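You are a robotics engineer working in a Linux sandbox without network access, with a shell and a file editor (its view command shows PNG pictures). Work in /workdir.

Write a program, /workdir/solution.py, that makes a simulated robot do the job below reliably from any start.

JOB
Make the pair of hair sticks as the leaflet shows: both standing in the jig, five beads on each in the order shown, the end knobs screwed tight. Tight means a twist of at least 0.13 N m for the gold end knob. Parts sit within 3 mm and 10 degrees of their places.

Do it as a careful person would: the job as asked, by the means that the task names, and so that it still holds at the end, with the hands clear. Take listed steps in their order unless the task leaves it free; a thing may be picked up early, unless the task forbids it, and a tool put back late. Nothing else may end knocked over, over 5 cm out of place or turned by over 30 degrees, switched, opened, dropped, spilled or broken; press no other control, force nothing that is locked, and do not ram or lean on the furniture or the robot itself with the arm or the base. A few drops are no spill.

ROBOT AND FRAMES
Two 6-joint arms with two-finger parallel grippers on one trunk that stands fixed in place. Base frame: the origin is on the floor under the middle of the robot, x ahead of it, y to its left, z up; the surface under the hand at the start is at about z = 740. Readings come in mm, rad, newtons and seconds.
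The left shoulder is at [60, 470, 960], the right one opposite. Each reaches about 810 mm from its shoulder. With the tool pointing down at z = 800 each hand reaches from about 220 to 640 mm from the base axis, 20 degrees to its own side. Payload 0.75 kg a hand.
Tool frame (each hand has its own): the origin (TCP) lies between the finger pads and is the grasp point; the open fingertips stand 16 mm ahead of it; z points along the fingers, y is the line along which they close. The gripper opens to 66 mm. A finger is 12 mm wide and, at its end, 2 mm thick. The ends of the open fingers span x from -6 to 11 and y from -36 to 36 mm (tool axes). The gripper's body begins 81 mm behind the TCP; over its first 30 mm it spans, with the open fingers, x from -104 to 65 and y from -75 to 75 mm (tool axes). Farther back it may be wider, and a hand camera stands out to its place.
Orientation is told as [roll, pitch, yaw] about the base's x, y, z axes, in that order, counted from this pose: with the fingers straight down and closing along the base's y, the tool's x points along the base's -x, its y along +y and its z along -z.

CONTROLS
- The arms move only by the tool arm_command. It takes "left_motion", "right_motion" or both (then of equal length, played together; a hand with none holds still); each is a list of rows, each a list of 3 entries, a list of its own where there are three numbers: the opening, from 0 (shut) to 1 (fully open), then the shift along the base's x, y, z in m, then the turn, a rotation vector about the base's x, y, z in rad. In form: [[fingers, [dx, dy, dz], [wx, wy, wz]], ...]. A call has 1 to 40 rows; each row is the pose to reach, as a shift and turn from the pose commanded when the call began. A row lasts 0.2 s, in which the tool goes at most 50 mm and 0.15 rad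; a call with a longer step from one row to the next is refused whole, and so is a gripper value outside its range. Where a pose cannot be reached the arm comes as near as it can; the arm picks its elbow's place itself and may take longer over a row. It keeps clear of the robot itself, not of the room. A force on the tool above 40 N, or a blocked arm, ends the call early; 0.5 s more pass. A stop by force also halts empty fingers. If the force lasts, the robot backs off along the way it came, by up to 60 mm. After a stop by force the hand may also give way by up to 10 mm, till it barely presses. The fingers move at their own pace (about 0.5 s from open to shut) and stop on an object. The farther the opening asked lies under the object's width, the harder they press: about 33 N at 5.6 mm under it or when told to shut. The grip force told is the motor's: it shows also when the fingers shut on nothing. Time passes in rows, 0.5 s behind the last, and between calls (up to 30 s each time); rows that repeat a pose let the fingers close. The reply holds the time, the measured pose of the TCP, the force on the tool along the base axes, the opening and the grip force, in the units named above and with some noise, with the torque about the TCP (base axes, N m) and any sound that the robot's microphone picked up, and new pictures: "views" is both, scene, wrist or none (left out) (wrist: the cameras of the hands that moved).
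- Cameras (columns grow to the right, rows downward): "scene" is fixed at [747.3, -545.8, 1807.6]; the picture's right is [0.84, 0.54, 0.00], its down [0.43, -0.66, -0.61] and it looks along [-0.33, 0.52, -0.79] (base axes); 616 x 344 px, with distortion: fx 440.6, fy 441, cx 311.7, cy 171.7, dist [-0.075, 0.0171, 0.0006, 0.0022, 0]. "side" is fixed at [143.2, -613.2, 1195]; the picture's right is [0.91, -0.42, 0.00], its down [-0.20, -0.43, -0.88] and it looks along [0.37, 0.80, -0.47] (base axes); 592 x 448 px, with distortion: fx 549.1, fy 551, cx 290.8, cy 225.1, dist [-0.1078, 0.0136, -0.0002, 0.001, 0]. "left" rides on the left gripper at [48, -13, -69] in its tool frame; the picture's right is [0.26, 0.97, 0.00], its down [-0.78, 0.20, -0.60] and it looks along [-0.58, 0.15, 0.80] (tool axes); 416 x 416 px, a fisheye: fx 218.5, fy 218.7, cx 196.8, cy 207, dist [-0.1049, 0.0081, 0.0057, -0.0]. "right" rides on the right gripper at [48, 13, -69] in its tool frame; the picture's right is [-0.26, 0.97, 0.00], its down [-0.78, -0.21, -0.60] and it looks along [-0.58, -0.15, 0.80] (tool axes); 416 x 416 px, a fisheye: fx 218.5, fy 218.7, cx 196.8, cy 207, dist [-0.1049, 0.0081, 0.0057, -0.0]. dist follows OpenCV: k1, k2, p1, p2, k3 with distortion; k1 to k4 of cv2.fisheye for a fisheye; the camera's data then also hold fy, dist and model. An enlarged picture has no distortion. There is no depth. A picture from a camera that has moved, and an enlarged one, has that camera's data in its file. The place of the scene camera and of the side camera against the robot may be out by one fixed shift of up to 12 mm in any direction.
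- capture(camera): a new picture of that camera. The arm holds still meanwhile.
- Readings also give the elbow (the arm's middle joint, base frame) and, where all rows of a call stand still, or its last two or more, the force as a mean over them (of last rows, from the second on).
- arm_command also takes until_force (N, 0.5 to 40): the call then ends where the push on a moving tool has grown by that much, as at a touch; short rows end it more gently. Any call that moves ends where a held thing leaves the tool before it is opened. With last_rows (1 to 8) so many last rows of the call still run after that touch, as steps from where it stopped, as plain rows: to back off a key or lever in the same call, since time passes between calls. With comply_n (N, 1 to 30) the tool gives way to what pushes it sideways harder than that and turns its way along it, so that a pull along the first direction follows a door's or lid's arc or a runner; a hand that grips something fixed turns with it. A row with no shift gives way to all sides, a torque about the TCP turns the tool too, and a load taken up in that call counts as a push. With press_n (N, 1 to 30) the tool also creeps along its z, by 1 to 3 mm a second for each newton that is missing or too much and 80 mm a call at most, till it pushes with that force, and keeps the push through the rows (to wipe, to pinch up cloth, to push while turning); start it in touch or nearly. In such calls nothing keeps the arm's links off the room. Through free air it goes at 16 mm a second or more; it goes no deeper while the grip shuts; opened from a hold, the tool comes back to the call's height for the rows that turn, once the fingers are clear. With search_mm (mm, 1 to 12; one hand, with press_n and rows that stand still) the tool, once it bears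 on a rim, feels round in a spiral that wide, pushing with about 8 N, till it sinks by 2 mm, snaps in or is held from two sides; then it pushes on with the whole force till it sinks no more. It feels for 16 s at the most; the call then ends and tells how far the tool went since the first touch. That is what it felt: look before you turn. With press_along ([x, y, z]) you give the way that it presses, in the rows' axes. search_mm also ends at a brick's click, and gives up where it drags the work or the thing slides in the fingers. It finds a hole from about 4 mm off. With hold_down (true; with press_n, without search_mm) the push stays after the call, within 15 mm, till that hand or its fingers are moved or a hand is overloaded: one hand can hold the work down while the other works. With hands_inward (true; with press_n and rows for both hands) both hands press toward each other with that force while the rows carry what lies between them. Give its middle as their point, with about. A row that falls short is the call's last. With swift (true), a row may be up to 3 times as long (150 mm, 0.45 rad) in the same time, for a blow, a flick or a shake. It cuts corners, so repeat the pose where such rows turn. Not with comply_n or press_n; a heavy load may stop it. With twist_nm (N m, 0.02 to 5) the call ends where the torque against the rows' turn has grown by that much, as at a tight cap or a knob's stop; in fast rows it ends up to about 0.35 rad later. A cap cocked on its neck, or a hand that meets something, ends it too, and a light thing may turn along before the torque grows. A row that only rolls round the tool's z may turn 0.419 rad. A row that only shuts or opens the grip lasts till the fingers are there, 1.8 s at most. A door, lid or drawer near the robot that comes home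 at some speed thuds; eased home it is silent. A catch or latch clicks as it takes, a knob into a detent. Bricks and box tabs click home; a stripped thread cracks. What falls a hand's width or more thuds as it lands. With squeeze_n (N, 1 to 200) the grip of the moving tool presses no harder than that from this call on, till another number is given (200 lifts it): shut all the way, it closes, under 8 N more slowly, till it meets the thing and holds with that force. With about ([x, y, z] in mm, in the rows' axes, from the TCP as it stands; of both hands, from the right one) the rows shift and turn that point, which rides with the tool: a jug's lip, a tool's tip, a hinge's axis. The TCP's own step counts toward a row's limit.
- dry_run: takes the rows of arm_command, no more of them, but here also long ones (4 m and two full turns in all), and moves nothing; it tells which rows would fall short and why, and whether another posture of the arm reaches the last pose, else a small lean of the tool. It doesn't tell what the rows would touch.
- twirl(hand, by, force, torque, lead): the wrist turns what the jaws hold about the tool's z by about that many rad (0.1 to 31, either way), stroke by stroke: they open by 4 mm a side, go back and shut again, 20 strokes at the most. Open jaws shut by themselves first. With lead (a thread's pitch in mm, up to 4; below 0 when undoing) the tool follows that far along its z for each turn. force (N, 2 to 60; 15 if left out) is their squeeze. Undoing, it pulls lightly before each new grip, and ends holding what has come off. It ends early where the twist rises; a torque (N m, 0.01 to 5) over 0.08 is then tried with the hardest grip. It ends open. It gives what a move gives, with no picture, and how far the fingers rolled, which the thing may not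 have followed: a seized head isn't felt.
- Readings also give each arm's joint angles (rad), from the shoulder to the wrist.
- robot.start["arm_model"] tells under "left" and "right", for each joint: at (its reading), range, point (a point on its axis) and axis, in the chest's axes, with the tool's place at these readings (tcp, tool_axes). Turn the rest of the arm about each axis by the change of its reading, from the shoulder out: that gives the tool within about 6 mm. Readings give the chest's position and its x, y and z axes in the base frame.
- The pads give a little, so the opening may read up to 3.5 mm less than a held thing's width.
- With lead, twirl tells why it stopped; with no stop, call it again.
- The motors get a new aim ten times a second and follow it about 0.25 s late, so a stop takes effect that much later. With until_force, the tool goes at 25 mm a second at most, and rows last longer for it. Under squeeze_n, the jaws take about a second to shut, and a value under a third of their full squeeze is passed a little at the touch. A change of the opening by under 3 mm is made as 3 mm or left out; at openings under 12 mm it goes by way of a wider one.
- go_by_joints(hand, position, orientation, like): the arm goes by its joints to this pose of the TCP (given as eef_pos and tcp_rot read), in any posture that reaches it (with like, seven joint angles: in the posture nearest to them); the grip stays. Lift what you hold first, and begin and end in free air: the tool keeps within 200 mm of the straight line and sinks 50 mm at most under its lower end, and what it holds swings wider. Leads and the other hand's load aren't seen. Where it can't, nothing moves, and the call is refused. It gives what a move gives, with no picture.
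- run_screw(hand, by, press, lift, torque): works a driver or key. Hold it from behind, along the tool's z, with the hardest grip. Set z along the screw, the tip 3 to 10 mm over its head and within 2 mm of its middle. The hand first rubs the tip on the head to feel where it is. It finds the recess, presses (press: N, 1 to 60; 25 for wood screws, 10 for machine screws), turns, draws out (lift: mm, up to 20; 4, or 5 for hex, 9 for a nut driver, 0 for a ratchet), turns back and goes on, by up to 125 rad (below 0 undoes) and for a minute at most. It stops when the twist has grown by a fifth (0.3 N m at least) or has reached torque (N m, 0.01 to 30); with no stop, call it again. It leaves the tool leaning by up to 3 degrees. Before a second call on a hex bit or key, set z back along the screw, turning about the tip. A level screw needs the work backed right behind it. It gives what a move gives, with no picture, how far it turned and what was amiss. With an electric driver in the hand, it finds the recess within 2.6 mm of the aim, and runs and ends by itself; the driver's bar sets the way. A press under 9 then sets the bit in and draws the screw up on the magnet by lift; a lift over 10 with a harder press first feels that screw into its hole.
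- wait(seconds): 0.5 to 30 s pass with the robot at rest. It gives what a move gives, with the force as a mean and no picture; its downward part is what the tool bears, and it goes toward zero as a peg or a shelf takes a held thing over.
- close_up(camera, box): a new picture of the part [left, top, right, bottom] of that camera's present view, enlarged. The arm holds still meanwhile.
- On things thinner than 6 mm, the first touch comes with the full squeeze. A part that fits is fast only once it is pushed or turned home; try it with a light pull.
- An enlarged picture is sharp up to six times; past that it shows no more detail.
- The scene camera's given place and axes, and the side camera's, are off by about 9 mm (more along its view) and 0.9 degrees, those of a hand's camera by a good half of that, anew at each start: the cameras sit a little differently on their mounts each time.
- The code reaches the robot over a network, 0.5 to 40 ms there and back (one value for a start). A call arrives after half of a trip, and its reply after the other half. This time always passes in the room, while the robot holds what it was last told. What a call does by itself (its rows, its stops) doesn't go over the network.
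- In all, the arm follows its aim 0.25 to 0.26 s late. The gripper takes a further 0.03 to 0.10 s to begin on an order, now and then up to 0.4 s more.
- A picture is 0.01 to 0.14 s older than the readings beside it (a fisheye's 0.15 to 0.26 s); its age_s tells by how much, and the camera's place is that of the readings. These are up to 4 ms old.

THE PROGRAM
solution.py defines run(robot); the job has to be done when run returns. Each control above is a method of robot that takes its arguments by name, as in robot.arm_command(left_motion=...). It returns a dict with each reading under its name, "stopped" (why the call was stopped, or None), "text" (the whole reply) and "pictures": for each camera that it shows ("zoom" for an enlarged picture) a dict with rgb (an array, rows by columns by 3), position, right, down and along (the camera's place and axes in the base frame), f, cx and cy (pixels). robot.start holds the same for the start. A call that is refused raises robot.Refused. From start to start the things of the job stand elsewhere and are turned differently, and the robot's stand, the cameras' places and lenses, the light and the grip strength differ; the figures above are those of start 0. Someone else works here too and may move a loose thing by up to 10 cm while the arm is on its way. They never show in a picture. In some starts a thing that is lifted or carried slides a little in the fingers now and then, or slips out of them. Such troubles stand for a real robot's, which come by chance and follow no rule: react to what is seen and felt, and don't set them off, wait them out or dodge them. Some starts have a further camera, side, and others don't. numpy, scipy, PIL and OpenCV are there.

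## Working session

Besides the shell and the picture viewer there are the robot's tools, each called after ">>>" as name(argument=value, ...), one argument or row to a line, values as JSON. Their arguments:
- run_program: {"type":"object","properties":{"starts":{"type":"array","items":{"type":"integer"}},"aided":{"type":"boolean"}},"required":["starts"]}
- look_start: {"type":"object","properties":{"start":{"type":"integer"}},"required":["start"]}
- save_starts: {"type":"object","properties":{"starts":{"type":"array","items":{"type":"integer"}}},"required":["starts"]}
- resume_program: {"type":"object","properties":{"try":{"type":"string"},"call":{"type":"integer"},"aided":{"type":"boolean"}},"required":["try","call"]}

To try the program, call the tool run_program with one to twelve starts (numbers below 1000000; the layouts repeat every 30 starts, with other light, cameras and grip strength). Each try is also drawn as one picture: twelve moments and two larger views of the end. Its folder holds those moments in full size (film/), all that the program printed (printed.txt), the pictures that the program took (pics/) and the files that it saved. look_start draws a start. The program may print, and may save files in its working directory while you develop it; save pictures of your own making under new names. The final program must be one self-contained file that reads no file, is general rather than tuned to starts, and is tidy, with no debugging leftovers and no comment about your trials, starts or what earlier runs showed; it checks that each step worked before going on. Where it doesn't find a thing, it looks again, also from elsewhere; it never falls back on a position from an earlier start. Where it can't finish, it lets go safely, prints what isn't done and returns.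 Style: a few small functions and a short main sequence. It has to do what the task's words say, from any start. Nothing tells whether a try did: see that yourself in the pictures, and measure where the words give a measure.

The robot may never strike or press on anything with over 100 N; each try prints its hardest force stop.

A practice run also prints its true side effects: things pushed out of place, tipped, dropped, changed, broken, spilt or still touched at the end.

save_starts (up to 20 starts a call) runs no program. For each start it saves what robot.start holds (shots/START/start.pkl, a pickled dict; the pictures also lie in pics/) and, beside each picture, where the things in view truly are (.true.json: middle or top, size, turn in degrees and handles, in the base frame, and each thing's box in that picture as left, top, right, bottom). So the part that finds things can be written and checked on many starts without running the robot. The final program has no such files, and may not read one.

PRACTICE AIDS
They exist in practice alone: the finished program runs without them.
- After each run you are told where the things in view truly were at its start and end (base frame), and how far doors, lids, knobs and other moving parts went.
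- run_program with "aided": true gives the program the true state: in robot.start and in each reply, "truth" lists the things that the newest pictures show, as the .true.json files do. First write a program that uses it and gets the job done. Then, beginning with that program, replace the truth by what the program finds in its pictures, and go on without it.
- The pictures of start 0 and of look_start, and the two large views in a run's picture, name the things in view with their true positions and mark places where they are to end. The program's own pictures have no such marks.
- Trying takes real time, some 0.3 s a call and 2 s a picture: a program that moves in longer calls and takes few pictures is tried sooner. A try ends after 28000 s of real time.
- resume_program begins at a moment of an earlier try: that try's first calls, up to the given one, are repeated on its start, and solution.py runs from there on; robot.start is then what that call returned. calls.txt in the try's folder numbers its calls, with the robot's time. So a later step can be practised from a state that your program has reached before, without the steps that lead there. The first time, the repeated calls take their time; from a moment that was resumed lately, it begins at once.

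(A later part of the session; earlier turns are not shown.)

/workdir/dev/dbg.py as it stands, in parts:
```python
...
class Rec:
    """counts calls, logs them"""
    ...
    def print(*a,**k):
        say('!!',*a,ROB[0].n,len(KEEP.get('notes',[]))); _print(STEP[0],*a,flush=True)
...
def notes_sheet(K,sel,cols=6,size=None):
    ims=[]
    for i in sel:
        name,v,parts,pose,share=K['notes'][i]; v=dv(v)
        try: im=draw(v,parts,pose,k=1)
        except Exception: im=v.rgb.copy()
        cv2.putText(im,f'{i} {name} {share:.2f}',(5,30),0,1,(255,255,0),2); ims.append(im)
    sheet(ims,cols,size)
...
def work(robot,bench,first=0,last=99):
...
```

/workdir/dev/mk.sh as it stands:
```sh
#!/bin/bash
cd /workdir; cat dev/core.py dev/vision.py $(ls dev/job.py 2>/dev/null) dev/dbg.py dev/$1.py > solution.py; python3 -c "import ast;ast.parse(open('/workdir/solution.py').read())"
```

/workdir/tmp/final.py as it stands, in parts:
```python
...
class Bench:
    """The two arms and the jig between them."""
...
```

```bash
cd /workdir && sed -n 420,1017p dev/job.py
```

```text
def let_go(arm):
    arm.grip(max(arm.width, 13.0) + 15)
    arm.taken_at = None


def nudges(rotation):
    """Small level shifts to try in turn where something does not go in at once."""
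    ahead = unit(np.cross(rotation[:, 1], Z))
    return [1.3 * (forward * ahead + sideways * rotation[:, 1])
            for forward, sideways in ((0, 0), (1, 0), (-1, 0), (0, 1), (0, -1), (2, 0), (-2, 0))]


def ease_in(arm, position, rotation, depth):
    """Lowers a held thing from just over an opening; where it meets the rim, tries again a little aside."""
    for nudge in nudges(rotation):
        over = position + nudge
        arm.approach(over + 4 * Z, rotation)
        arm.move((over - depth * Z, rotation), step=3.0, learn=0.0)
        say('ease', nudge, arm.position - over + depth * Z, arm.force, arm.width)
        if arm.position[2] < over[2] - depth + 4.5:
            return over
    raise Trouble("it does not go in")


def leans_over(arm, tip, swing=0.0):
    """The leans at which the hand has some play over a pin, and can swing round it that far."""
    return [lean for lean in (0.3, 0.45, 0.6)
            if all(arm.reaches(tip + rise * Z, attitude(arm.heading_to(tip) + angle, lean), 14.0)
                   for rise, angle in ((65, 0.0), (25, swing)))] or [0.7]


def look_down_on(bench, pin, place):
    """A close picture of a place on a standing stick, taken with the empty hand over its pin."""
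    arm, tip = bench.use(bench.left), bench.tip(pin)
    if length(arm.position - tip - 45 * Z) > 15:
        arm.opening = 32.0
        arm.travel(tip + 45 * Z, attitude(arm.heading_to(tip), leans_over(arm, tip)[0]), bench.obstacles)
    return arm.look_closely(place, 20)


# ---------------------------------------------------------------- sticks

def stick_in_hand(arm, held):
    check_grip(arm, 10.5, "stick")
    held = in_tool(arm, measure_stick(arm, in_base(arm, held), 6.0, needed=2, wanted=2))
    say('in hand', held[0], held[1][:, 2])
    if abs(along(held, GRIP)[1]) > 3 or abs(held[1][1, 2]) > 0.05:
        raise Trouble("the stick does not lie straight between the fingers")
    return held


def take_stick(bench):
    """Takes a lying stick by the edges of its shaft; returns its pose in the tool."""
    pose, arm = find_stick(bench), bench.use(bench.left)

    def grasp(rise):
        place = along(pose, GRIP)
        return np.r_[place[:2], max(place[2] + 2, TABLE + 19) + rise], attitude(heading_of(pose[1][:, 2]), -0.45)

    arm.opening = 30.0
    arm.travel(*grasp(60), bench.obstacles)
    arm.move(grasp(28))
    pose = measure_stick(arm, pose, 10.0, needed=2, wanted=3)
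    arm.approach(*grasp(0))
    held = in_tool(arm, pose)
    pinch(arm, 10.5, "stick", 165.0)
    return stick_in_hand(arm, held)


def gauge_slot(bench, slot):
    """A slot as the left arm reckons it in the posture in which it inserts a stick."""
    arm, sights = bench.use(bench.left), []
    arm.opening = FULL_OPENING
    for sideways in (30, -30):
        arm.travel(slot + (-45, sideways + 12 * arm.slant, 75), attitude(0, 1.12), bench.obstacles)
        sights.append(sight_slot(arm, slot, 7.0))
    return triangulate(sights)


def insert_stick(bench, pin):
    arm, slot = bench.left, gauge_slot(bench, bench.slots[pin])
    say('slot', slot, slot - bench.slots[pin])
    held = take_stick(bench)

    def point_at(rise):
        return carrying(held, slot + (rise - POINT) * Z, held[1].T)

    shift_by(arm, 130 * Z, step=20.0)
    arm.travel(point_at(40)[0] - 70 * X, point_at(40)[1], bench.obstacles)
    for rise in (30, 10):
        arm.move(point_at(rise))
        held = stick_in_hand(arm, held)
    position, rotation = point_at(0)
    over = ease_in(arm, position, rotation, 10.0)
    arm.move((over - 68 * Z, rotation), step=4.0, learn=0.0)
    say('down', arm.position - over, arm.force)
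    let_go(arm)
    shift_by(arm, 20 * Z - 45 * X)
    shift_by(arm, 60 * Z - 15 * X, step=20.0)
    if not stick_is_in(bench, pin):
        raise Trouble("the stick does not stand in its slot")


def stick_is_in(bench, pin):
    tip = bench.tip(pin)
    view = look_down_on(bench, pin, tip)
    (place, _), share = fit_outline(view, [part - PIN_TIP * Z for part in STICK], (tip, UPRIGHT), 6.0, 6.0,
                                    within=14.0, tries=12)
    note('in', view, STICK, (place - PIN_TIP * Z, UPRIGHT), share)
    say('in slot', place - tip, round(share, 2))
    return share > 0.6 and length(place - tip) < 6.5


# ---------------------------------------------------------------- beads

def lean_of(rotation):
    return float(np.arcsin(-rotation[2, 0]))


def grasp_of(kind, pose, rotation):
    """The tool's pose that grips a bead or knob by its waist, with the fingertips just off the ground."""
    lean, across = lean_of(rotation), 4 * np.sin(lean_of(rotation))
    rise = kind.waist * pose[1][2, 2] + rise_of(kind, pose[1])
    ahead = FINGERTIP - (rise - 1.8 - 6 * abs(np.sin(lean)) + across * np.sin(lean)) / np.cos(lean)
    return along(pose, kind.waist) - rotation @ (across, 0, ahead), rotation


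def best_attitude(arm, poses, opening, obstacles):
    """Of some poses of the tool, the first that leaves the most room; None if none is reached with room enough."""
    best, most = None, 2.0
    for position, rotation in poses:
        postures = [arm.posture(position + rise * Z, rotation, play=6.0) for rise in (0, HOVER)]
        if all(joints is not None for joints in postures):
            room = min(10.0, *(arm.clearance(joints, opening, obstacles) for joints in postures))
            if room > most + 1:
                best, most = rotation, room
            if most >= 9:
                break
    return best


def attitudes(arm, place, leans):
    return [attitude(arm.heading_to(place) + arm.slant + swing * side, lean)
            for swing in np.arange(0, 2.8, 0.3) for lean in leans for side in (1, -1)]


def plan_grasp(arm, kind, pose, rotations, obstacles):
    return best_attitude(arm, [grasp_of(kind, pose, rotation) for rotation in rotations], kind.width + 14, obstacles)


def plan_hover(bench, kind, place, obstacles):
    for arm in bench.arms_for(place):
        rotation = plan_grasp(arm, kind, (place + 8 * Z, UPRIGHT), attitudes(arm, place, LEANS), obstacles)
        if rotation is not None:
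            return arm, rotation
    raise Trouble(f"there is no room over the {kind.name}")


def breadth(kind, held):
    """How wide a bead or knob is between the fingers."""
    return kind.width * np.ptp(kind.body[0] @ held[1][1]) / np.ptp(kind.body[0] @ X)


def part_in_hand(arm, kind, held):
    """Looks how a bead or knob sits between the fingers; a picture tells only half of how far off it is."""
    check_grip(arm, breadth(kind, held), kind.name)
    guess = in_base(arm, held)
    view = arm.look_closely(guess[0], 18)
    (place, axes), share = fit_outline(view, kind.body, guess, 4.0, 1.5, 0.05, marks=kind.hole)
    note('held', view, kind.body, (place, axes), share)
    if share < 0.5:
        raise Trouble(f"the {kind.name} has shifted in the {arm.side} hand")
    ray = unit(place - view.origin)
    place = place + 0.5 * ray * ((guess[0] - place) @ ray)
    say('held', held[0], in_tool(arm, (place, axes))[0], axes[:, 2], round(share, 2), arm.width)
    return in_tool(arm, (place, axes))


def take_part(bench, arm, kind, pose, rotation, obstacles):
    """Grips a bead or knob and lifts it; returns its pose in the tool."""
    planned, pose = pose[1][:, 2], inspect(bench, arm, kind, pose, rotation, obstacles)
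    if max(planned @ pose[1][:, 2] * way for way in ways_up(kind)) < np.cos(0.35):
        raise Trouble(f"the {kind.name} does not lie as it did")
    arm.move((grasp_of(kind, pose, rotation)[0] + 14 * Z, rotation), step=8.0)
    view = arm.look_closely(pose[0], 18)
    pose, share = fit_outline(view, kind.body, pose, 4.0, 3.0, tint=tint_of(kind.hue), marks=kind.hole)
    note('near', view, kind.body, pose, share)
    say('near', pose[0], round(share, 2))
    if share < 0.5:
        raise Trouble(f"the {kind.name} is no longer where it was")
    arm.approach(*grasp_of(kind, pose, rotation), within=0.9)
    held = in_tool(arm, pose)
    say('at', arm.position - grasp_of(kind, pose, rotation)[0], held[0])
    pinch(arm, breadth(kind, held), kind.name, HOVER)
    held = held[0] * (1, 0, 1), held[1]
    part_in_hand(arm, kind, held)
    return held


def bare_places(bench):
    """Places by the jig where the table is bare and both arms reach, those with most room round them first."""
    middle = np.r_[bench.jig[:2], TABLE] - (120, 20, 0)
    plan = plan_of(look_at(bench, bench.left, middle), TABLE)
    wood = np.median(plan[np.linalg.norm(MAP[..., :2] - middle[:2], axis=-1) < 60], axis=0)
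    other = np.float32(np.linalg.norm((mean_around(plan, 4.0) - wood) * (0.4, 1, 1), axis=-1) > 0.13)

    def room(place):
        return min(place[0] - NEAR_EDGE, *(length((place - slot)[:2]) - 45 for slot in bench.slots), 85)

    places = [place for place in MAP[::8, ::8][mean_around(other, 40.0)[::8, ::8] < 0.002] + TABLE * Z
              if room(place) > 30 and place[0] < bench.jig[0] + 20
              and all(arm.reaches(place, attitude(arm.heading_to(place), 0.6)) for arm in bench.arms_for(place))]
    return sorted(places, key=lambda place: length(place - middle) - 4 * room(place))[:120]


def rightings(arm, kind, pose):
    """Ways to stand a bead or knob up: the attitudes to take it in, and the turn that rights it as far as can be."""
    if tilt_of(pose) < 0.15:
        yield from ((attitudes(arm, pose[0], [lean]), UPRIGHT) for lean in LEANS)
        return
    tops = [pose[1][:, 2] * way for way in ways_up(kind)]
    for residue in (0.0, 0.3):
        for top, way, lean in itertools.product(tops, (-1, 1), (0.3, 0.0, 0.5, -0.3, 0.75, -0.6)):
            swing = way * max(0.0, np.arccos(top[2]) - residue)
            if -0.62 < lean + swing < 0.76:
                rotation = attitude(heading_of(way * top), lean)
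                yield [rotation], turn(-rotation[:, 1] * swing)


def moves(bench, kind, pose):
    """Ways (arm, attitudes, turn) to move a bead or knob; one that cannot be righted there is carried as it lies."""
    arms = bench.arms_for(pose[0])
    for arm in arms:
        yield from ((arm, *righting) for righting in rightings(arm, kind, pose))
    for askew, across, arm, lean in itertools.product((0.0, 0.4, -0.4), (0, np.pi / 2), arms, (0.0, *LEANS)):
        if tilt_of(pose) >= 0.15:
            yield arm, [attitude(heading_of(way * pose[1][:, 2]) + across + askew, lean) for way in (1, -1)], UPRIGHT


def plan_move(bench, kind, pose, obstacles, places, leans):
    """An arm, its attitude for taking a bead or knob, and where and how it sets it down for the left hand."""
    for arm, rotations, righting in moves(bench, kind, pose):
        taking = plan_grasp(arm, kind, pose, rotations, obstacles)
        for place in places if taking is not None else ():
            goal = place + kind.height / 2 * Z, UPRIGHT
            settings = attitudes(arm, place, [lean_of(righting @ taking)])
            if abs((righting @ pose[1])[2, 2]) < 0.5:
                settings.sort(key=lambda setting: (setting @ taking.T @ pose[1][:, 2]) @ (place - arm.shoulder))
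            setting = plan_grasp(arm, kind, goal, settings, obstacles)
            if setting is not None and plan_grasp(
                    bench.left, kind, goal, attitudes(bench.left, place, leans), obstacles) is not None:
                return arm, taking, setting, place
    raise Trouble(f"there is no room to move the {kind.name}")


def bring(bench, kind, pose, obstacles, places, leans):
    """Stands a bead or knob where the left hand can take it at one of these leans; returns its pose there."""
    arm, taking, setting, place = plan_move(bench, kind, pose, obstacles, places, leans)
    held = take_part(bench, arm, kind, pose, taking, obstacles)
    middle = place + rise_of(kind, setting @ held[1]) * Z
    arm.travel(*carrying(held, middle + HOVER * Z, setting), obstacles)
    check_grip(arm, breadth(kind, held), kind.name)
    set_down(arm, *carrying(held, middle, setting))
    return identify(arm, kind, middle)


def fetch(bench, kind, near, leans):
    """Gets a bead or knob upright into the left hand, at one of these leans; returns its pose in the tool."""
    places = bare_places(bench)
    pose, obstacles = find_part(bench, kind, bench.last_seen.get(kind.name, near))
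    for _ in range(5):
        rotation = plan_grasp(bench.left, kind, pose, attitudes(bench.left, pose[0], leans), obstacles)
        if rotation is not None and tilt_of(pose) < 0.15:
            return take_part(bench, bench.left, kind, pose, rotation, obstacles)
        pose = bring(bench, kind, pose, obstacles, places, leans)
        if tilt_of(pose) < 0.15:
            places = [place for place in places if length(place - pose[0]) > 30]
    raise Trouble(f"the {kind.name} will not stand where the left hand can take it")


def line_up(bench, kind, held, pin):
    """Brings a held bead or knob over a pin, and measures anew where that is."""
    arm, tip, sights = bench.left, bench.tip(pin), []
    rotation = turn(Z * wrapped(arm.heading_to(tip) - heading_of(arm.rotation[:, 1]) + np.pi / 2)) @ arm.rotation
    over = carrying(held, tip + (kind.height / 2 + 22) * Z, rotation)[0]
    arm.travel(over + 22 * rotation[:, 1] + 12 * Z, rotation, bench.obstacles)
    for sideways in (-22, 0, -12, 12, 30, -30, 0):
        with suppress(Trouble):
            sights.append(sight_stick(arm, (tip - PIN_TIP * Z, UPRIGHT), PIN_TIP))
        for three in itertools.combinations(sights, 3):
            with suppress(Trouble):
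                bench.slots[pin] += triangulate(three, 0.006) - tip
                say('tip', bench.tip(pin), bench.tip(pin) - tip, len(sights), [round(length(np.cross(bench.tip(pin) - v.origin, v.rays(p))), 2) for v, p in sights])
                return rotation
        arm.move((over + sideways * rotation[:, 1], rotation), step=10.0)
    raise Trouble("the tip of the pin is not to be made out")


def on_tip(kind, held, tip, rotation):
    """The tool's pose that stands a held bead or knob upright on the tip of a pin."""
    return carrying(held, tip + kind.height / 2 * Z, aligning(rotation @ held[1][:, 2], Z) @ rotation)


def bead_place(bench, pin, index):
    stack = sum(bead.height for bead in BEADS[:index]) + BEADS[index].height / 2
    return bench.tip(pin) + (COLLAR_TOP - PIN_TIP + stack) * Z


def thread_bead(bench, pin, index):
    arm, kind = bench.left, BEADS[index]
    held = fetch(bench, kind, bench.jig - (40, 240, 0), leans_over(arm, bench.tip(pin)))
    rotation = line_up(bench, kind, held, pin)
    position, rotation = on_tip(kind, part_in_hand(arm, kind, held), bench.tip(pin), rotation)
    over = ease_in(arm, position, rotation, 11.0)
    way = bench.tip(pin)[2] + kind.height / 2 - bead_place(bench, pin, index)[2]
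    arm.move((over - min(way - 2, 45) * Z, rotation), step=5.0, learn=0.0)
    say('down', arm.position - over, arm.force, arm.width)
    let_go(arm)
    arm.move((over + 25 * Z, rotation), step=8.0, learn=0.0)
    if not bead_is_on(bench, pin, index):
        raise Trouble(f"the {kind.name} is not on its pin")


def stands_at(bench, pin, kind, place):
    """Whether a bead or knob of this kind is seen uppermost at a place on a pin."""
    view = look_down_on(bench, pin, place)
    pose, share = fit_outline(view, kind.body, (place, UPRIGHT), 4.0, np.array([1.0, 1.0, 3.0]),
                              marks=kind.hole, tries=6)
    colour = colour_at(view, place, kind.width / 2)
    note('on ' + kind.name, view, kind.body, pose, share)
    say('on pin', pose[0] - place, round(share, 2), colour)
    return share > 0.35 and length(pose[0] - place) < 5 and has_hue(colour, kind.hue, 0.4)


def bead_is_on(bench, pin, index):
    return stands_at(bench, pin, BEADS[index], bead_place(bench, pin, index))


# ---------------------------------------------------------------- knobs

def swung(pose, centre, angle, rise=0.0):
    """A pose of the tool, turned about the upright line through a centre and raised."""
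    return centre + turn(Z * angle) @ (pose[0] - centre) + rise * Z, turn(Z * angle) @ pose[1]


def swing(arm, pose, centre, angle, learn=0.0, **options):
    """Leads the tool round the upright line through a centre, till it is that far round from the pose."""
    start = turn_between(pose[1], arm.rotation)[2]
    angles = np.linspace(start, angle, int(abs(angle - start) / 0.115) + 2)[1:]
    arm.move(*(swung(pose, centre, step) for step in angles), learn=learn, **options)


def knob_over_bead(arm, held):
    """How much higher a knob between the fingers stands over the last bead than when it is screwed home."""
    kind, knob = BEADS[-1], in_base(arm, part_in_hand(arm, KNOB, held))[0]
    place = knob - (KNOB_HOME + PIN_TIP - COLLAR_TOP - sum(bead.height for bead in BEADS) + kind.height / 2) * Z
    view = arm.look_closely(place - 6 * Z, 22)
    pose, share = fit_outline(view, kind.body, (place - 6 * Z, UPRIGHT), 11.0, np.array([0.5, 0.5, 6.0]),
                              tint=tint_of(kind.hue), tries=3)
    note('under', view, kind.body, pose, share)
    say('gap', place - pose[0], round(share, 2))
    return place[2] - pose[0][2] if share > 0.3 else np.inf


def watch(bench, tip):
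    """Stands the right hand where its camera sees the tip of a pin past the left hand's fingers."""
    arm = bench.right
    for lean, distance in ((0.55, 215), (0.65, 250), (0.75, 300)):
        rotation = attitude(bench.left.heading_to(tip) + 2.1 - arm.slant / 8, lean)
        position = tip + distance * rotation @ unit(arm.mount[0])
        if arm.posture(position, rotation, play=3.0) is not None:
            break
    arm.opening = FULL_OPENING
    arm.travel(position, rotation, bench.obstacles)


def knob_in_hand(bench, held, tip):
    """How a knob sits in the left hand, from where the cameras of both hands see it against the tip of a pin."""
    (place, axes), sights = in_base(bench.left, part_in_hand(bench.left, KNOB, held)), []
    for arm, reach, tint in ((bench.left, 2.0, None), (bench.right, 9.0, tint_of(GOLD))):
        view, pixel = sight_stick(arm, (tip - PIN_TIP * Z, UPRIGHT), PIN_TIP, reach)
        error = view.origin + view.rays(pixel) * length(tip - view.origin) - tip
        view = arm.look_closely(place + error, 18)
        (seen, _), share = fit_outline(view, KNOB.body, (place + error, axes), 4.0, 3.0, tint=tint, tries=3)
        note('knob', view, KNOB.body, (seen, axes), share)
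        if share < 0.3:
            raise Trouble(f"the {arm.side} camera does not see the end knob over its pin")
        sights.append((view, view.project(seen)))
        view.origin = view.origin - error
    say('stereo', triangulate(sights) - place, error, round(share, 2))
    return in_tool(bench.left, (triangulate(sights), axes))


def set_on_tip(arm, position, axes):
    """Presses a knob on a pin, well centred: a pin that is jerked aside throws its beads about."""
    for _ in range(6):
        arm.approach(position + 4 * Z, axes, within=0.5)
        arm.dip(max(1.0, arm.position[2] - position[2] - 1.2))
        say('poised', arm.position - position)
        if length((arm.position - position)[:2]) < 0.7:
            break
    arm.dip(max(1.0, arm.position[2] - position[2] + 4.5))
    say('press', arm.position - position)


def start_knob(bench, pin):
    """Sets a knob on a pin and gives it a first turn; it has caught when a light pull lifts the stick too."""
    arm = bench.left
    held = fetch(bench, KNOB, bench.jig + (70, 220, 0), leans_over(arm, bench.tip(pin), 0.8))
    bench.thread_left = RUN_DOWN
    for _ in range(4):
        rotation, tip = line_up(bench, KNOB, held, pin), bench.tip(pin)
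        watch(bench, tip)
        held = knob_in_hand(bench, held, tip)
        position, axes = on_tip(KNOB, held, tip, rotation)
        set_on_tip(arm, position, axes)
        pressing = position - 4.5 * Z, axes
        swing(arm, pressing, tip, -0.8)
        arm.move(swung(pressing, tip, -0.8, 16.0), step=3.0, learn=0.0)
        if knob_over_bead(arm, held) < 7.5:
            arm.move(swung(pressing, tip, -0.8, 1.5), step=3.0, learn=0.0)
            let_go(arm)
            return shift_by(arm, 35 * Z)
        arm.move(swung(pressing, tip, 0.0, 25.0))
    raise Trouble("the end knob does not catch on the thread")


def knob_is_on(bench, pin):
    return stands_at(bench, pin, KNOB, bench.tip(pin) + (KNOB_LOOSE + KNOB_HOME) / 2 * Z)


def plan_strokes(bench, pin):
    """A grip on a knob that stands on its pin, and how far the hand can swing either way from there."""
    arm, tip = bench.left, bench.tip(pin)
    rotation = attitude(arm.heading_to(tip), leans_over(arm, tip, 0.8)[0])
    grip = grasp_of(KNOB, (tip + (KNOB_HOME + 1.5) * Z, UPRIGHT), rotation)
    others = bench.obstacles[np.linalg.norm(bench.obstacles[:, :2] - tip[:2], axis=1) > 20]
    for reach in np.arange(1.4, 0.3, -0.1):
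        poses = [swung(grip, tip, angle, 5.0) for angle in np.linspace(-reach, reach, 9)]
        postures = [arm.posture(*pose, play=3.0) for pose in poses]
        if (reach < 0.85 or arm.reaches(*poses[0], 28.0)) and all(
                joints is not None and arm.clearance(joints, 32.0, others) > 10 for joints in postures):
            return grip, reach
    raise Trouble("there is no room to turn the end knob")


def grip_knob(arm, grip, tip, angle):
    swing(arm, grip, tip, angle, learn=0.4)
    miss = arm.position - swung(grip, tip, angle)[0]
    if length(miss) > 2:
        arm.approach(*swung(grip, tip, angle))
    say('grip', miss, arm.position - swung(grip, tip, angle)[0])
    arm.grip(0)
    check_grip(arm, KNOB.width, KNOB.name)


def stroke(arm, grip, tip, reach):
    """Turns a knob clockwise by twice the reach at most; tells whether it has come to its seat."""
    grip_knob(arm, grip, tip, reach)
    swing(arm, grip, tip, -reach, twist_nm=SEATING)
    seated = "torque" in str(arm.reply["stopped"])
    say('stroke', round(reach, 2), round(turn_between(grip[1], arm.rotation)[2], 2), seated, arm.width)
    let_go(arm)
    return seated


def run_down(bench, grip, tip, reach):
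    """Turns a knob to its seat. The last strokes are short, as a seated knob rolls out of fingers that turn on."""
    while bench.thread_left > -12:
        size = float(np.clip(bench.thread_left / 2, SHORT, reach))
        bench.thread_left -= 2 * size
        if all(stroke(bench.left, grip, tip, part) for part in (size, SHORT)):
            break
    bench.thread_left = 0.0


def wrench(arm, grip, tip):
    """One quick, short twist, which turns a knob harder than a slow one; returns the torque left at its end."""
    grip_knob(arm, grip, tip, FLICK)
    arm.flick(swung(grip, tip, 0.0), swung(grip, tip, -FLICK))
    roll_axis = arm.forward(arm.joints)[1][:, 2]
    twist = arm.reply[arm.side + "_ft_torque"] @ roll_axis / roll_axis[2]
    say('wrench', twist, arm.reply["stopped"], arm.width, arm.position - swung(grip, tip, -FLICK)[0], arm.force)
    let_go(arm)
    return twist


def rise_of_knob(arm, grip, tip, angle):
    """How far a knob on its pin is from being home, as seen from one side."""
    grip_knob(arm, grip, tip, angle)
    rise = knob_over_bead(arm, ((tip + KNOB_HOME * Z - grip[0]) @ grip[1], grip[1].T))
    let_go(arm)
    return rise


def tighten_knob(bench, pin):
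    """Screws a knob home and tight. A last stroke twists the stick against its slot, which stands it upright."""
    arm, tip = bench.left, bench.tip(pin)
    grip, reach = plan_strokes(bench, pin)
    arm.opening = 30.0
    arm.travel(grip[0] + 35 * Z, grip[1], bench.obstacles)
    arm.approach(*grip)
    run_down(bench, grip, tip, reach)
    twist = max(wrench(arm, grip, tip) for _ in range(12))
    rise = min(rise_of_knob(arm, grip, tip, way * min(reach, 0.8)) for way in (1, -1))
    stroke(arm, grip, tip, SHORT / 2)
    shift_by(arm, 35 * Z)
    if rise > 1.5:
        raise Trouble("the end knob is not screwed home")
    if twist < TIGHT:
        print("The end knob is seated, but the fingers slipped on it before they felt the full twist.")


def screw_on_knob(bench, pin):
    if bench.thread_left is None or not knob_is_on(bench, pin):
        start_knob(bench, pin)
    tighten_knob(bench, pin)
    bench.thread_left = None


# ---------------------------------------------------------------- the job

def calibrate(bench):
    bench.park(bench.right)
    for arm in (bench.left, bench.right):
        matches = fit_offsets(arm, survey(arm))
        say('matches', matches, arm.offsets * 1000)
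        arm.move(stations(arm)[0])
        if matches < 300:
            raise Trouble(f"the {arm.side} camera sees too little to calibrate its arm")


def recover(bench):
    """Draws the hands away from the sticks, and puts back whatever they still hold."""
    for arm in (bench.left, bench.right):
        if arm.taken_at is None and arm.opening == 0:
            let_go(arm)
        if any(length((arm.position - slot)[:2]) < 25 and arm.position[2] < JIG_TOP + 150 for slot in bench.slots):
            shift_by(arm, (JIG_TOP + 160 - arm.position[2]) * Z)
        if arm.taken_at is not None and arm.width > 4:
            position, rotation, lift = arm.taken_at
            arm.travel(position + lift * Z, rotation, bench.obstacles)
            set_down(arm, position, rotation)
        elif arm.taken_at is not None:
            let_go(arm)


def emptied_at_jig(bench):
    arm = bench.left
    return (arm.taken_at is None or arm.width < 4) and any(
        length((arm.position - slot)[:2]) < 75 and arm.position[2] < JIG_TOP + 190 for slot in bench.slots)


def attempt(bench, step, is_done, *details):
    """Does a step; where it goes wrong, looks how things stand and begins it afresh."""
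    for bench.setbacks, slant in enumerate(SLANTS):
        bench.left.slant = bench.right.slant = slant
        try:
            maybe_done = bench.setbacks and is_done and emptied_at_jig(bench)
            recover(bench)
            if not (maybe_done and is_done(bench, *details)):
                step(bench, *details)
            bench.last_seen.clear()
            return True
        except (Trouble, bench.left.robot.Refused, ValueError, cv2.error) as trouble:
            oops()
            print(f"Trying again: {trouble}.")
    return False


def steps():
    """The steps in the leaflet's order: (what it is, how to do it, how to see that it is done, details)."""
    pins = list(enumerate(("right", "left")))
    yield "calibrating the arms", calibrate, None
    yield "finding the jig", find_jig, None
    for pin, side in pins:
        yield f"standing the {side} stick in the jig", insert_stick, stick_is_in, pin
    for (index, kind), (pin, side) in itertools.product(enumerate(BEADS), pins):
        yield f"threading the {side} {kind.name}", thread_bead, bead_is_on, pin, index
    for pin, side in pins:
        yield f"screwing on the {side} end knob", screw_on_knob, None, pin


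def clear_hands(bench):
    for arm in (bench.left, bench.right):
        bench.park(arm)


def run(robot):
    bench, to_do = Bench(robot), list(steps())
    while to_do and attempt(bench, *to_do[0][1:]):
        to_do.pop(0)
    if not attempt(bench, clear_hands, None):
        print("Not done: clearing the hands.")
    for name, *_ in to_do:
        print(f"Not done: {name}.")
```

```bash
cd /workdir && cat > dev/ws2.py <<'EOF'
def main(robot):
    robot=Rec(robot); b=Bench(robot)
    global SLANTS
    SLANTS=SLANTS[:2]
    work(robot,b,0,4)
EOF
bash dev/mk.sh ws2; cat dev/final.py; cat runs/079_start279/printed.txt | head -20
```

```text
import re,ast
head='''"""Makes the pair of hair sticks: stands both in the jig, threads five beads on each and screws on the end knobs.

The arms' readings are first calibrated against the hand cameras. Every thing is then found and measured in
pictures, every step is checked by sight or feel, and a step that has not worked is begun afresh.
"""
'''
s=''.join(open(f'/workdir/dev/{n}.py').read() for n in ('core','vision','job'))
s=s.replace("except Trouble as trouble:\n                say(trouble)\n","except Trouble:\n")
s='\n'.join(l for l in s.split('\n') if not re.match(r'\s*(say|note|oops)\(',l))
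s=head+s
ast.parse(s)
assert not re.search(r'\b(say|note|oops)\(',s)
open('/workdir/tmp/final.py','w').write(s)
print(len(s.split('\n')),'lines; longest',max(map(len,s.split('\n'))))
Trying again: the sights of the stick do not agree.
Trying again: the sights of the stick do not agree.
Trying again: the sights of the stick do not agree.
Trying again: the sights of the stick do not agree.
Trying again: the sights of the stick do not agree.
Trying again: the sights of the stick do not agree.
Trying again: the sights of the stick do not agree.
Trying again: the sights of the stick do not agree.
Not done: standing the right stick in the jig.
Not done: standing the left stick in the jig.
Not done: threading the right gold spacer.
Not done: threading the left gold spacer.
Not done: threading the right pink bead.
Not done: threading the left pink bead.
Not done: threading the right white bead.
Not done: threading the left white bead.
Not done: threading the right teal bead.
Not done: threading the left teal bead.
Not done: threading the right purple bead.
Not done: threading the left purple bead.
```

>>> run_program(
  starts=[279],
)

```text
start 279: the program ran to its end; ended at 298 s after 148 calls; force stops 0; side effects: none; picture: runs/080_start279/film.png
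truly, at the start (base frame, mm): brown hair stick middle [288.0, 402.0, 764.0], turned 0.0 degrees; gold spacer bead middle [329.0, -94.0, 748.0], turned -113.0 degrees; pink barrel bead middle [319.0, 10.0, 751.0], turned -113.0 degrees; white pearl bead middle [358.0, -156.0, 752.0], turned -113.0 degrees; teal faceted bead middle [347.0, -51.0, 751.0], turned -113.0 degrees; purple drum bead middle [266.0, -117.0, 749.0], turned -113.0 degrees; brown hair stick middle [336.0, 402.0, 764.0], turned 0.0 degrees; gold spacer bead middle [411.0, -28.0, 748.0], turned -113.0 degrees; pink barrel bead middle [312.0, -136.0, 751.0], turned -113.0 degrees; white pearl bead middle [301.0, -32.0, 752.0], turned -113.0 degrees; teal faceted bead middle [283.0, -74.0, 751.0], turned -113.0 degrees; purple drum bead middle [393.0, -71.0, 749.0], turned -113.0 degrees; gold end knob middle [447.0, 426.0, 757.0], turned -85.0 degrees; gold end knob middle [432.0, 391.0, 757.0], turned -73.0 degrees; orange barrel bead middle [365.0, -9.0, 751.0], turned -113.0 degrees; bead tray middle [338.0, -73.0, 744.0], turned -113.0 degrees
truly, at the end (base frame, mm): brown hair stick middle [288.0, 402.0, 764.0], turned 0.0 degrees; gold spacer bead middle [329.0, -94.0, 748.0], turned -113.0 degrees; pink barrel bead middle [319.0, 10.0, 751.0], turned -113.0 degrees; white pearl bead middle [358.0, -156.0, 752.0], turned -113.0 degrees; teal faceted bead middle [347.0, -51.0, 751.0], turned -113.0 degrees; purple drum bead middle [266.0, -117.0, 749.0], turned -113.0 degrees; brown hair stick middle [337.0, 403.0, 764.0], turned -1.0 degrees; gold spacer bead middle [411.0, -28.0, 748.0], turned -113.0 degrees; pink barrel bead middle [312.0, -136.0, 751.0], turned -113.0 degrees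; white pearl bead middle [301.0, -32.0, 752.0], turned -113.0 degrees; teal faceted bead middle [283.0, -74.0, 751.0], turned -113.0 degrees; purple drum bead middle [393.0, -71.0, 749.0], turned -113.0 degrees; gold end knob middle [447.0, 426.0, 757.0], turned -85.0 degrees; gold end knob middle [432.0, 391.0, 757.0], turned -73.0 degrees; bandana middle [390.0, -390.0, 744.0], its own corners [[192.0, -486.0, 740.0], [445.0, -406.0, 744.0], [595.0, -340.0, 741.0], [285.0, -471.0, 741.0]], 60% lying open; green faceted bead middle [376.0, -113.0, 751.0], turned -113.0 degrees
2 Trying again: the sights of the stick do not agree.
2 Trying again: the sights of the stick do not agree.
2 FAILED standing the right stick in the jig
2 END 298.5
```

```bash
cd /workdir && cp tmp/final_079.py solution.py && cat runs/080_start279/say.txt && ls runs/080_start279 && cat > tmp/ns.py <<'EOF'
import sys,pickle
src=''.join(open(f'/workdir/dev/{n}.py').read() for n in ('core','vision','job','dbg'))
exec(src)
def load(run):
    K={}
    f=open(f'/workdir/runs/{run}/K.pks','rb')
    while True:
        try: n,o=pickle.load(f)
        except Exception: break
        K.setdefault(n,[]).append(o)
    return K
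EOF
python3 - <<'EOF'
exec(open('/workdir/tmp/ns.py').read())
K=load('080_start279'); n=len(K['notes']); print(n,[ (i,x[0],round(x[4],2)) for i,x in enumerate(K['notes'])])
sel=[i for i,x in enumerate(K['notes']) if x[0]=='stick']
notes_sheet(K,sel,cols=6)
EOF
```

```text
=== 0 calibrating the arms 0 0 0
matches 3688 [  0.     0.47   0.51 -18.3    7.1  -32.37]
matches 4253 [  0.     0.47  -5.78  11.12 -14.7  -42.73]
=== 1 finding the jig 114.2 59 0
frames [372.93 182.61 821.35] [372.67 182.06 821.11] [1.51 0.26]
=== 2 standing the right stick in the jig 142.9 80 8
slot [372.51 142.37 817.79] [-0.22  0.16 -1.09]
stick [335.55 380.82 762.98] [ 0.01 -1.    0.01] 0.05 3
stick [335.72 379.48 762.67] [ 0.01 -1.    0.  ] 0.07 3
stick [333.91 379.88 795.43] [-0.   -1.    0.01] 0.0 1
!! Trying again: the sights of the stick do not agree. 107 19
put [ 1.39 -0.13 -0.11] [-1.1  0.8  1. ]
slot [372.08 142.43 817.9 ] [-0.66  0.22 -0.98]
stick [335.9  381.4  762.99] [-0.   -1.    0.01] 0.13 3
stick [335.67 379.91 762.63] [-0. -1.  0.] 0.12 3
stick [334.25 380.03 795.21] [-0.01 -1.    0.  ] 0.0 1
!! Trying again: the sights of the stick do not agree. 140 30
!! FAILED standing the right stick in the jig 140 30
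put [ 1.21  0.31 -0.17] [-2.5  0.9  8.1]
!! END 298.5 148 30
cpu 38.85
K.pks
calls.txt
ck_0.pkl
ck_1.pkl
film
film.png
log.txt
pics
printed.txt
say.txt
solution.py
30 [(0, 'slot', 0.97), (1, 'slot', 0.97), (2, 'slot', 0.97), (3, 'slot', 0.98), (4, 'slot', 0.99), (5, 'slot', 0.99), (6, 'slot', 0.99), (7, 'slot', 0.99), (8, 'slot', 0.93), (9, 'slot', 0.96), (10, 'stick', 0.95), (11, 'stick', 0.76), (12, 'stick', 0.91), (13, 'stick', 0.98), (14, 'stick', 0.86), (15, 'stick', 0.9), (16, 'stick', 0.95), (17, 'stick', 0.22), (18, 'stick', 0.3), (19, 'slot', 0.93), (20, 'slot', 0.94), (21, 'stick', 0.94), (22, 'stick', 0.69), (23, 'stick', 0.9), (24, 'stick', 0.98), (25, 'stick', 0.86), (26, 'stick', 0.91), (27, 'stick', 0.97), (28, 'stick', 0.22), (29, 'stick', 0.3)]
```

View /workdir/tmp/m.png

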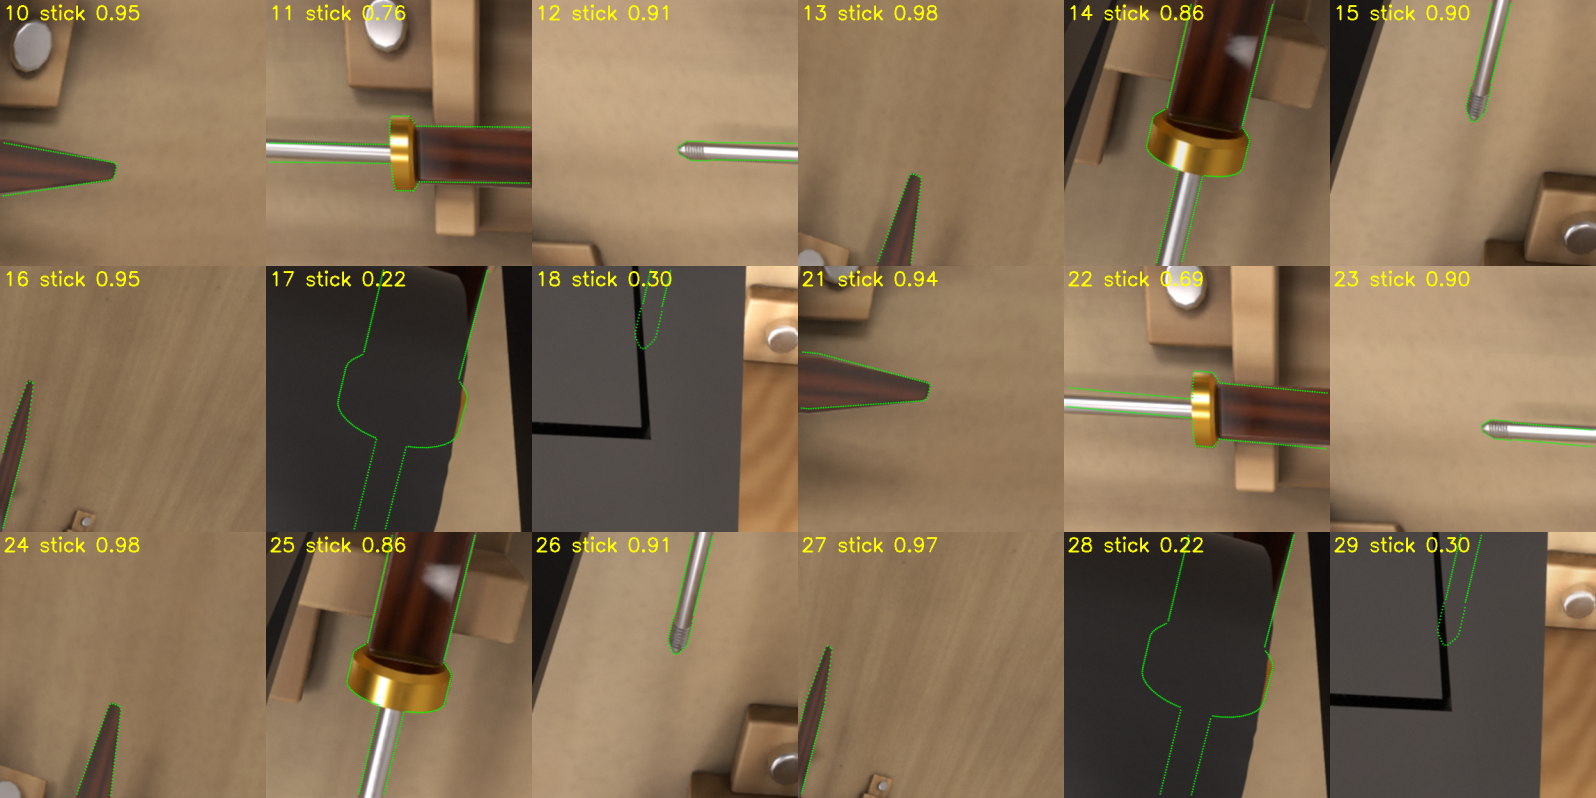

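```bash
cd /workdir && cat runs/079_start282/printed.txt | head -12; ls runs/079_start282; awk '{print}' runs/079_start282/calls.txt | sed -n '1,3p'; grep -n "" runs/079_start282/calls.txt | awk -F' ' '{print}' | sed -n '330,480p' | cut -c1-170
```

```text
Trying again: no loose white bead is to be seen.
Trying again: no loose white bead is to be seen.
Trying again: no loose white bead is to be seen.
Trying again: no loose white bead is to be seen.
Trying again: no loose white bead is to be seen.
Trying again: no loose white bead is to be seen.
Trying again: no loose white bead is to be seen.
Trying again: no loose white bead is to be seen.
Not done: threading the left white bead.
Not done: threading the right teal bead.
Not done: threading the left teal bead.
Not done: threading the right purple bead.
calls.txt
film.png
printed.txt
solution.py
1 6.8 s arm_command
2 9.7 s arm_command
3 9.7 s capture
330:330 744.5 s arm_command
331:331 747.2 s arm_command
332:332 747.2 s close_up
333:333 752.4 s arm_command
334:334 753.7 s arm_command
335:335 757.9 s arm_command
336:336 757.9 s close_up
337:337 760.8 s arm_command
338:338 760.8 s close_up
339:339 762.6 s arm_command
340:340 765.0 s arm_command
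341:341 766.3 s arm_command
342:342 768.8 s arm_command
343:343 768.8 s close_up
344:344 775.9 s arm_command
345:345 775.9 s close_up
346:346 779.0 s arm_command
347:347 779.0 s close_up
348:348 781.6 s arm_command
349:349 781.6 s close_up
350:350 782.0 s close_up
351:351 783.8 s arm_command
352:352 786.1 s arm_command
353:353 787.8 s arm_command
354:354 790.4 s arm_command
355:355 793.1 s arm_command
356:356 796.1 s arm_command
357:357 797.4 s arm_command
358:358 800.7 s arm_command
359:359 800.7 s close_up
360:360 803.7 s arm_command
361:361 803.7 s capture
362:362 808.5 s arm_command
363:363 812.7 s arm_command
364:364 812.7 s capture
365:365 813.0 s close_up
366:366 814.5 s arm_command
367:367 817.6 s arm_command
368:368 817.6 s close_up
369:369 822.5 s arm_command
370:370 823.8 s arm_command
371:371 832.4 s arm_command
372:372 833.3 s arm_command
373:373 833.3 s close_up
374:374 835.9 s arm_command
375:375 836.0 s close_up
376:376 837.7 s arm_command
377:377 840.1 s arm_command
378:378 841.8 s arm_command
379:379 844.3 s arm_command
380:380 846.0 s arm_command
381:381 848.1 s arm_command
382:382 849.5 s arm_command
383:383 852.0 s arm_command
384:384 852.0 s close_up
385:385 859.7 s arm_command
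386:386 859.7 s close_up
387:387 862.6 s arm_command
388:388 862.6 s close_up
389:389 865.2 s arm_command
390:390 865.2 s close_up
391:391 865.6 s close_up
392:392 867.5 s arm_command
393:393 869.8 s arm_command
394:394 871.5 s arm_command
395:395 873.8 s arm_command
396:396 876.3 s arm_command
397:397 879.2 s arm_command
398:398 880.6 s arm_command
399:399 883.9 s arm_command
400:400 883.9 s close_up
401:401 888.1 s arm_command
402:402 888.1 s capture
403:403 892.9 s arm_command
404:404 897.0 s arm_command
405:405 897.0 s capture
406:406 897.4 s close_up
407:407 898.8 s arm_command
408:408 903.8 s arm_command
409:409 903.8 s close_up
410:410 909.2 s arm_command
411:411 909.2 s close_up
412:412 911.9 s arm_command
413:413 911.9 s close_up
414:414 913.7 s arm_command
415:415 916.0 s arm_command
416:416 917.7 s arm_command
417:417 919.8 s arm_command
418:418 921.5 s arm_command
419:419 923.9 s arm_command
420:420 925.6 s arm_command
421:421 927.9 s arm_command
422:422 929.6 s arm_command
423:423 931.9 s arm_command
424:424 933.6 s arm_command
425:425 936.2 s arm_command
426:426 936.2 s close_up
427:427 941.6 s arm_command
428:428 943.3 s arm_command
429:429 946.1 s arm_command
430:430 948.4 s arm_command
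431:431 950.1 s arm_command
432:432 951.2 s arm_command
433:433 953.9 s arm_command
434:434 954.0 s close_up
435:435 959.1 s arm_command
436:436 960.5 s arm_command
437:437 964.4 s arm_command
438:438 964.4 s close_up
439:439 967.0 s arm_command
440:440 967.0 s close_up
441:441 968.8 s arm_command
442:442 971.3 s arm_command
443:443 972.6 s arm_command
444:444 975.1 s arm_command
445:445 975.1 s close_up
446:446 982.2 s arm_command
447:447 982.2 s close_up
448:448 985.2 s arm_command
449:449 985.2 s close_up
450:450 987.8 s arm_command
451:451 987.8 s close_up
452:452 988.2 s close_up
453:453 990.0 s arm_command
454:454 992.6 s arm_command
455:455 994.3 s arm_command
456:456 996.6 s arm_command
457:457 998.3 s arm_command
458:458 1000.8 s arm_command
459:459 1002.5 s arm_command
460:460 1005.1 s arm_command
461:461 1007.6 s arm_command
462:462 1010.5 s arm_command
463:463 1011.8 s arm_command
464:464 1015.2 s arm_command
465:465 1015.2 s close_up
466:466 1018.3 s arm_command
467:467 1018.3 s capture
468:468 1023.1 s arm_command
469:469 1027.3 s arm_command
470:470 1027.3 s capture
471:471 1031.2 s arm_command
472:472 1031.2 s capture
473:473 1031.5 s close_up
474:474 1038.3 s arm_command
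475:475 1038.3 s capture
476:476 1042.3 s arm_command
477:477 1042.3 s capture
478:478 1045.8 s arm_command
479:479 1045.8 s capture
480:480 1046.3 s close_up
```

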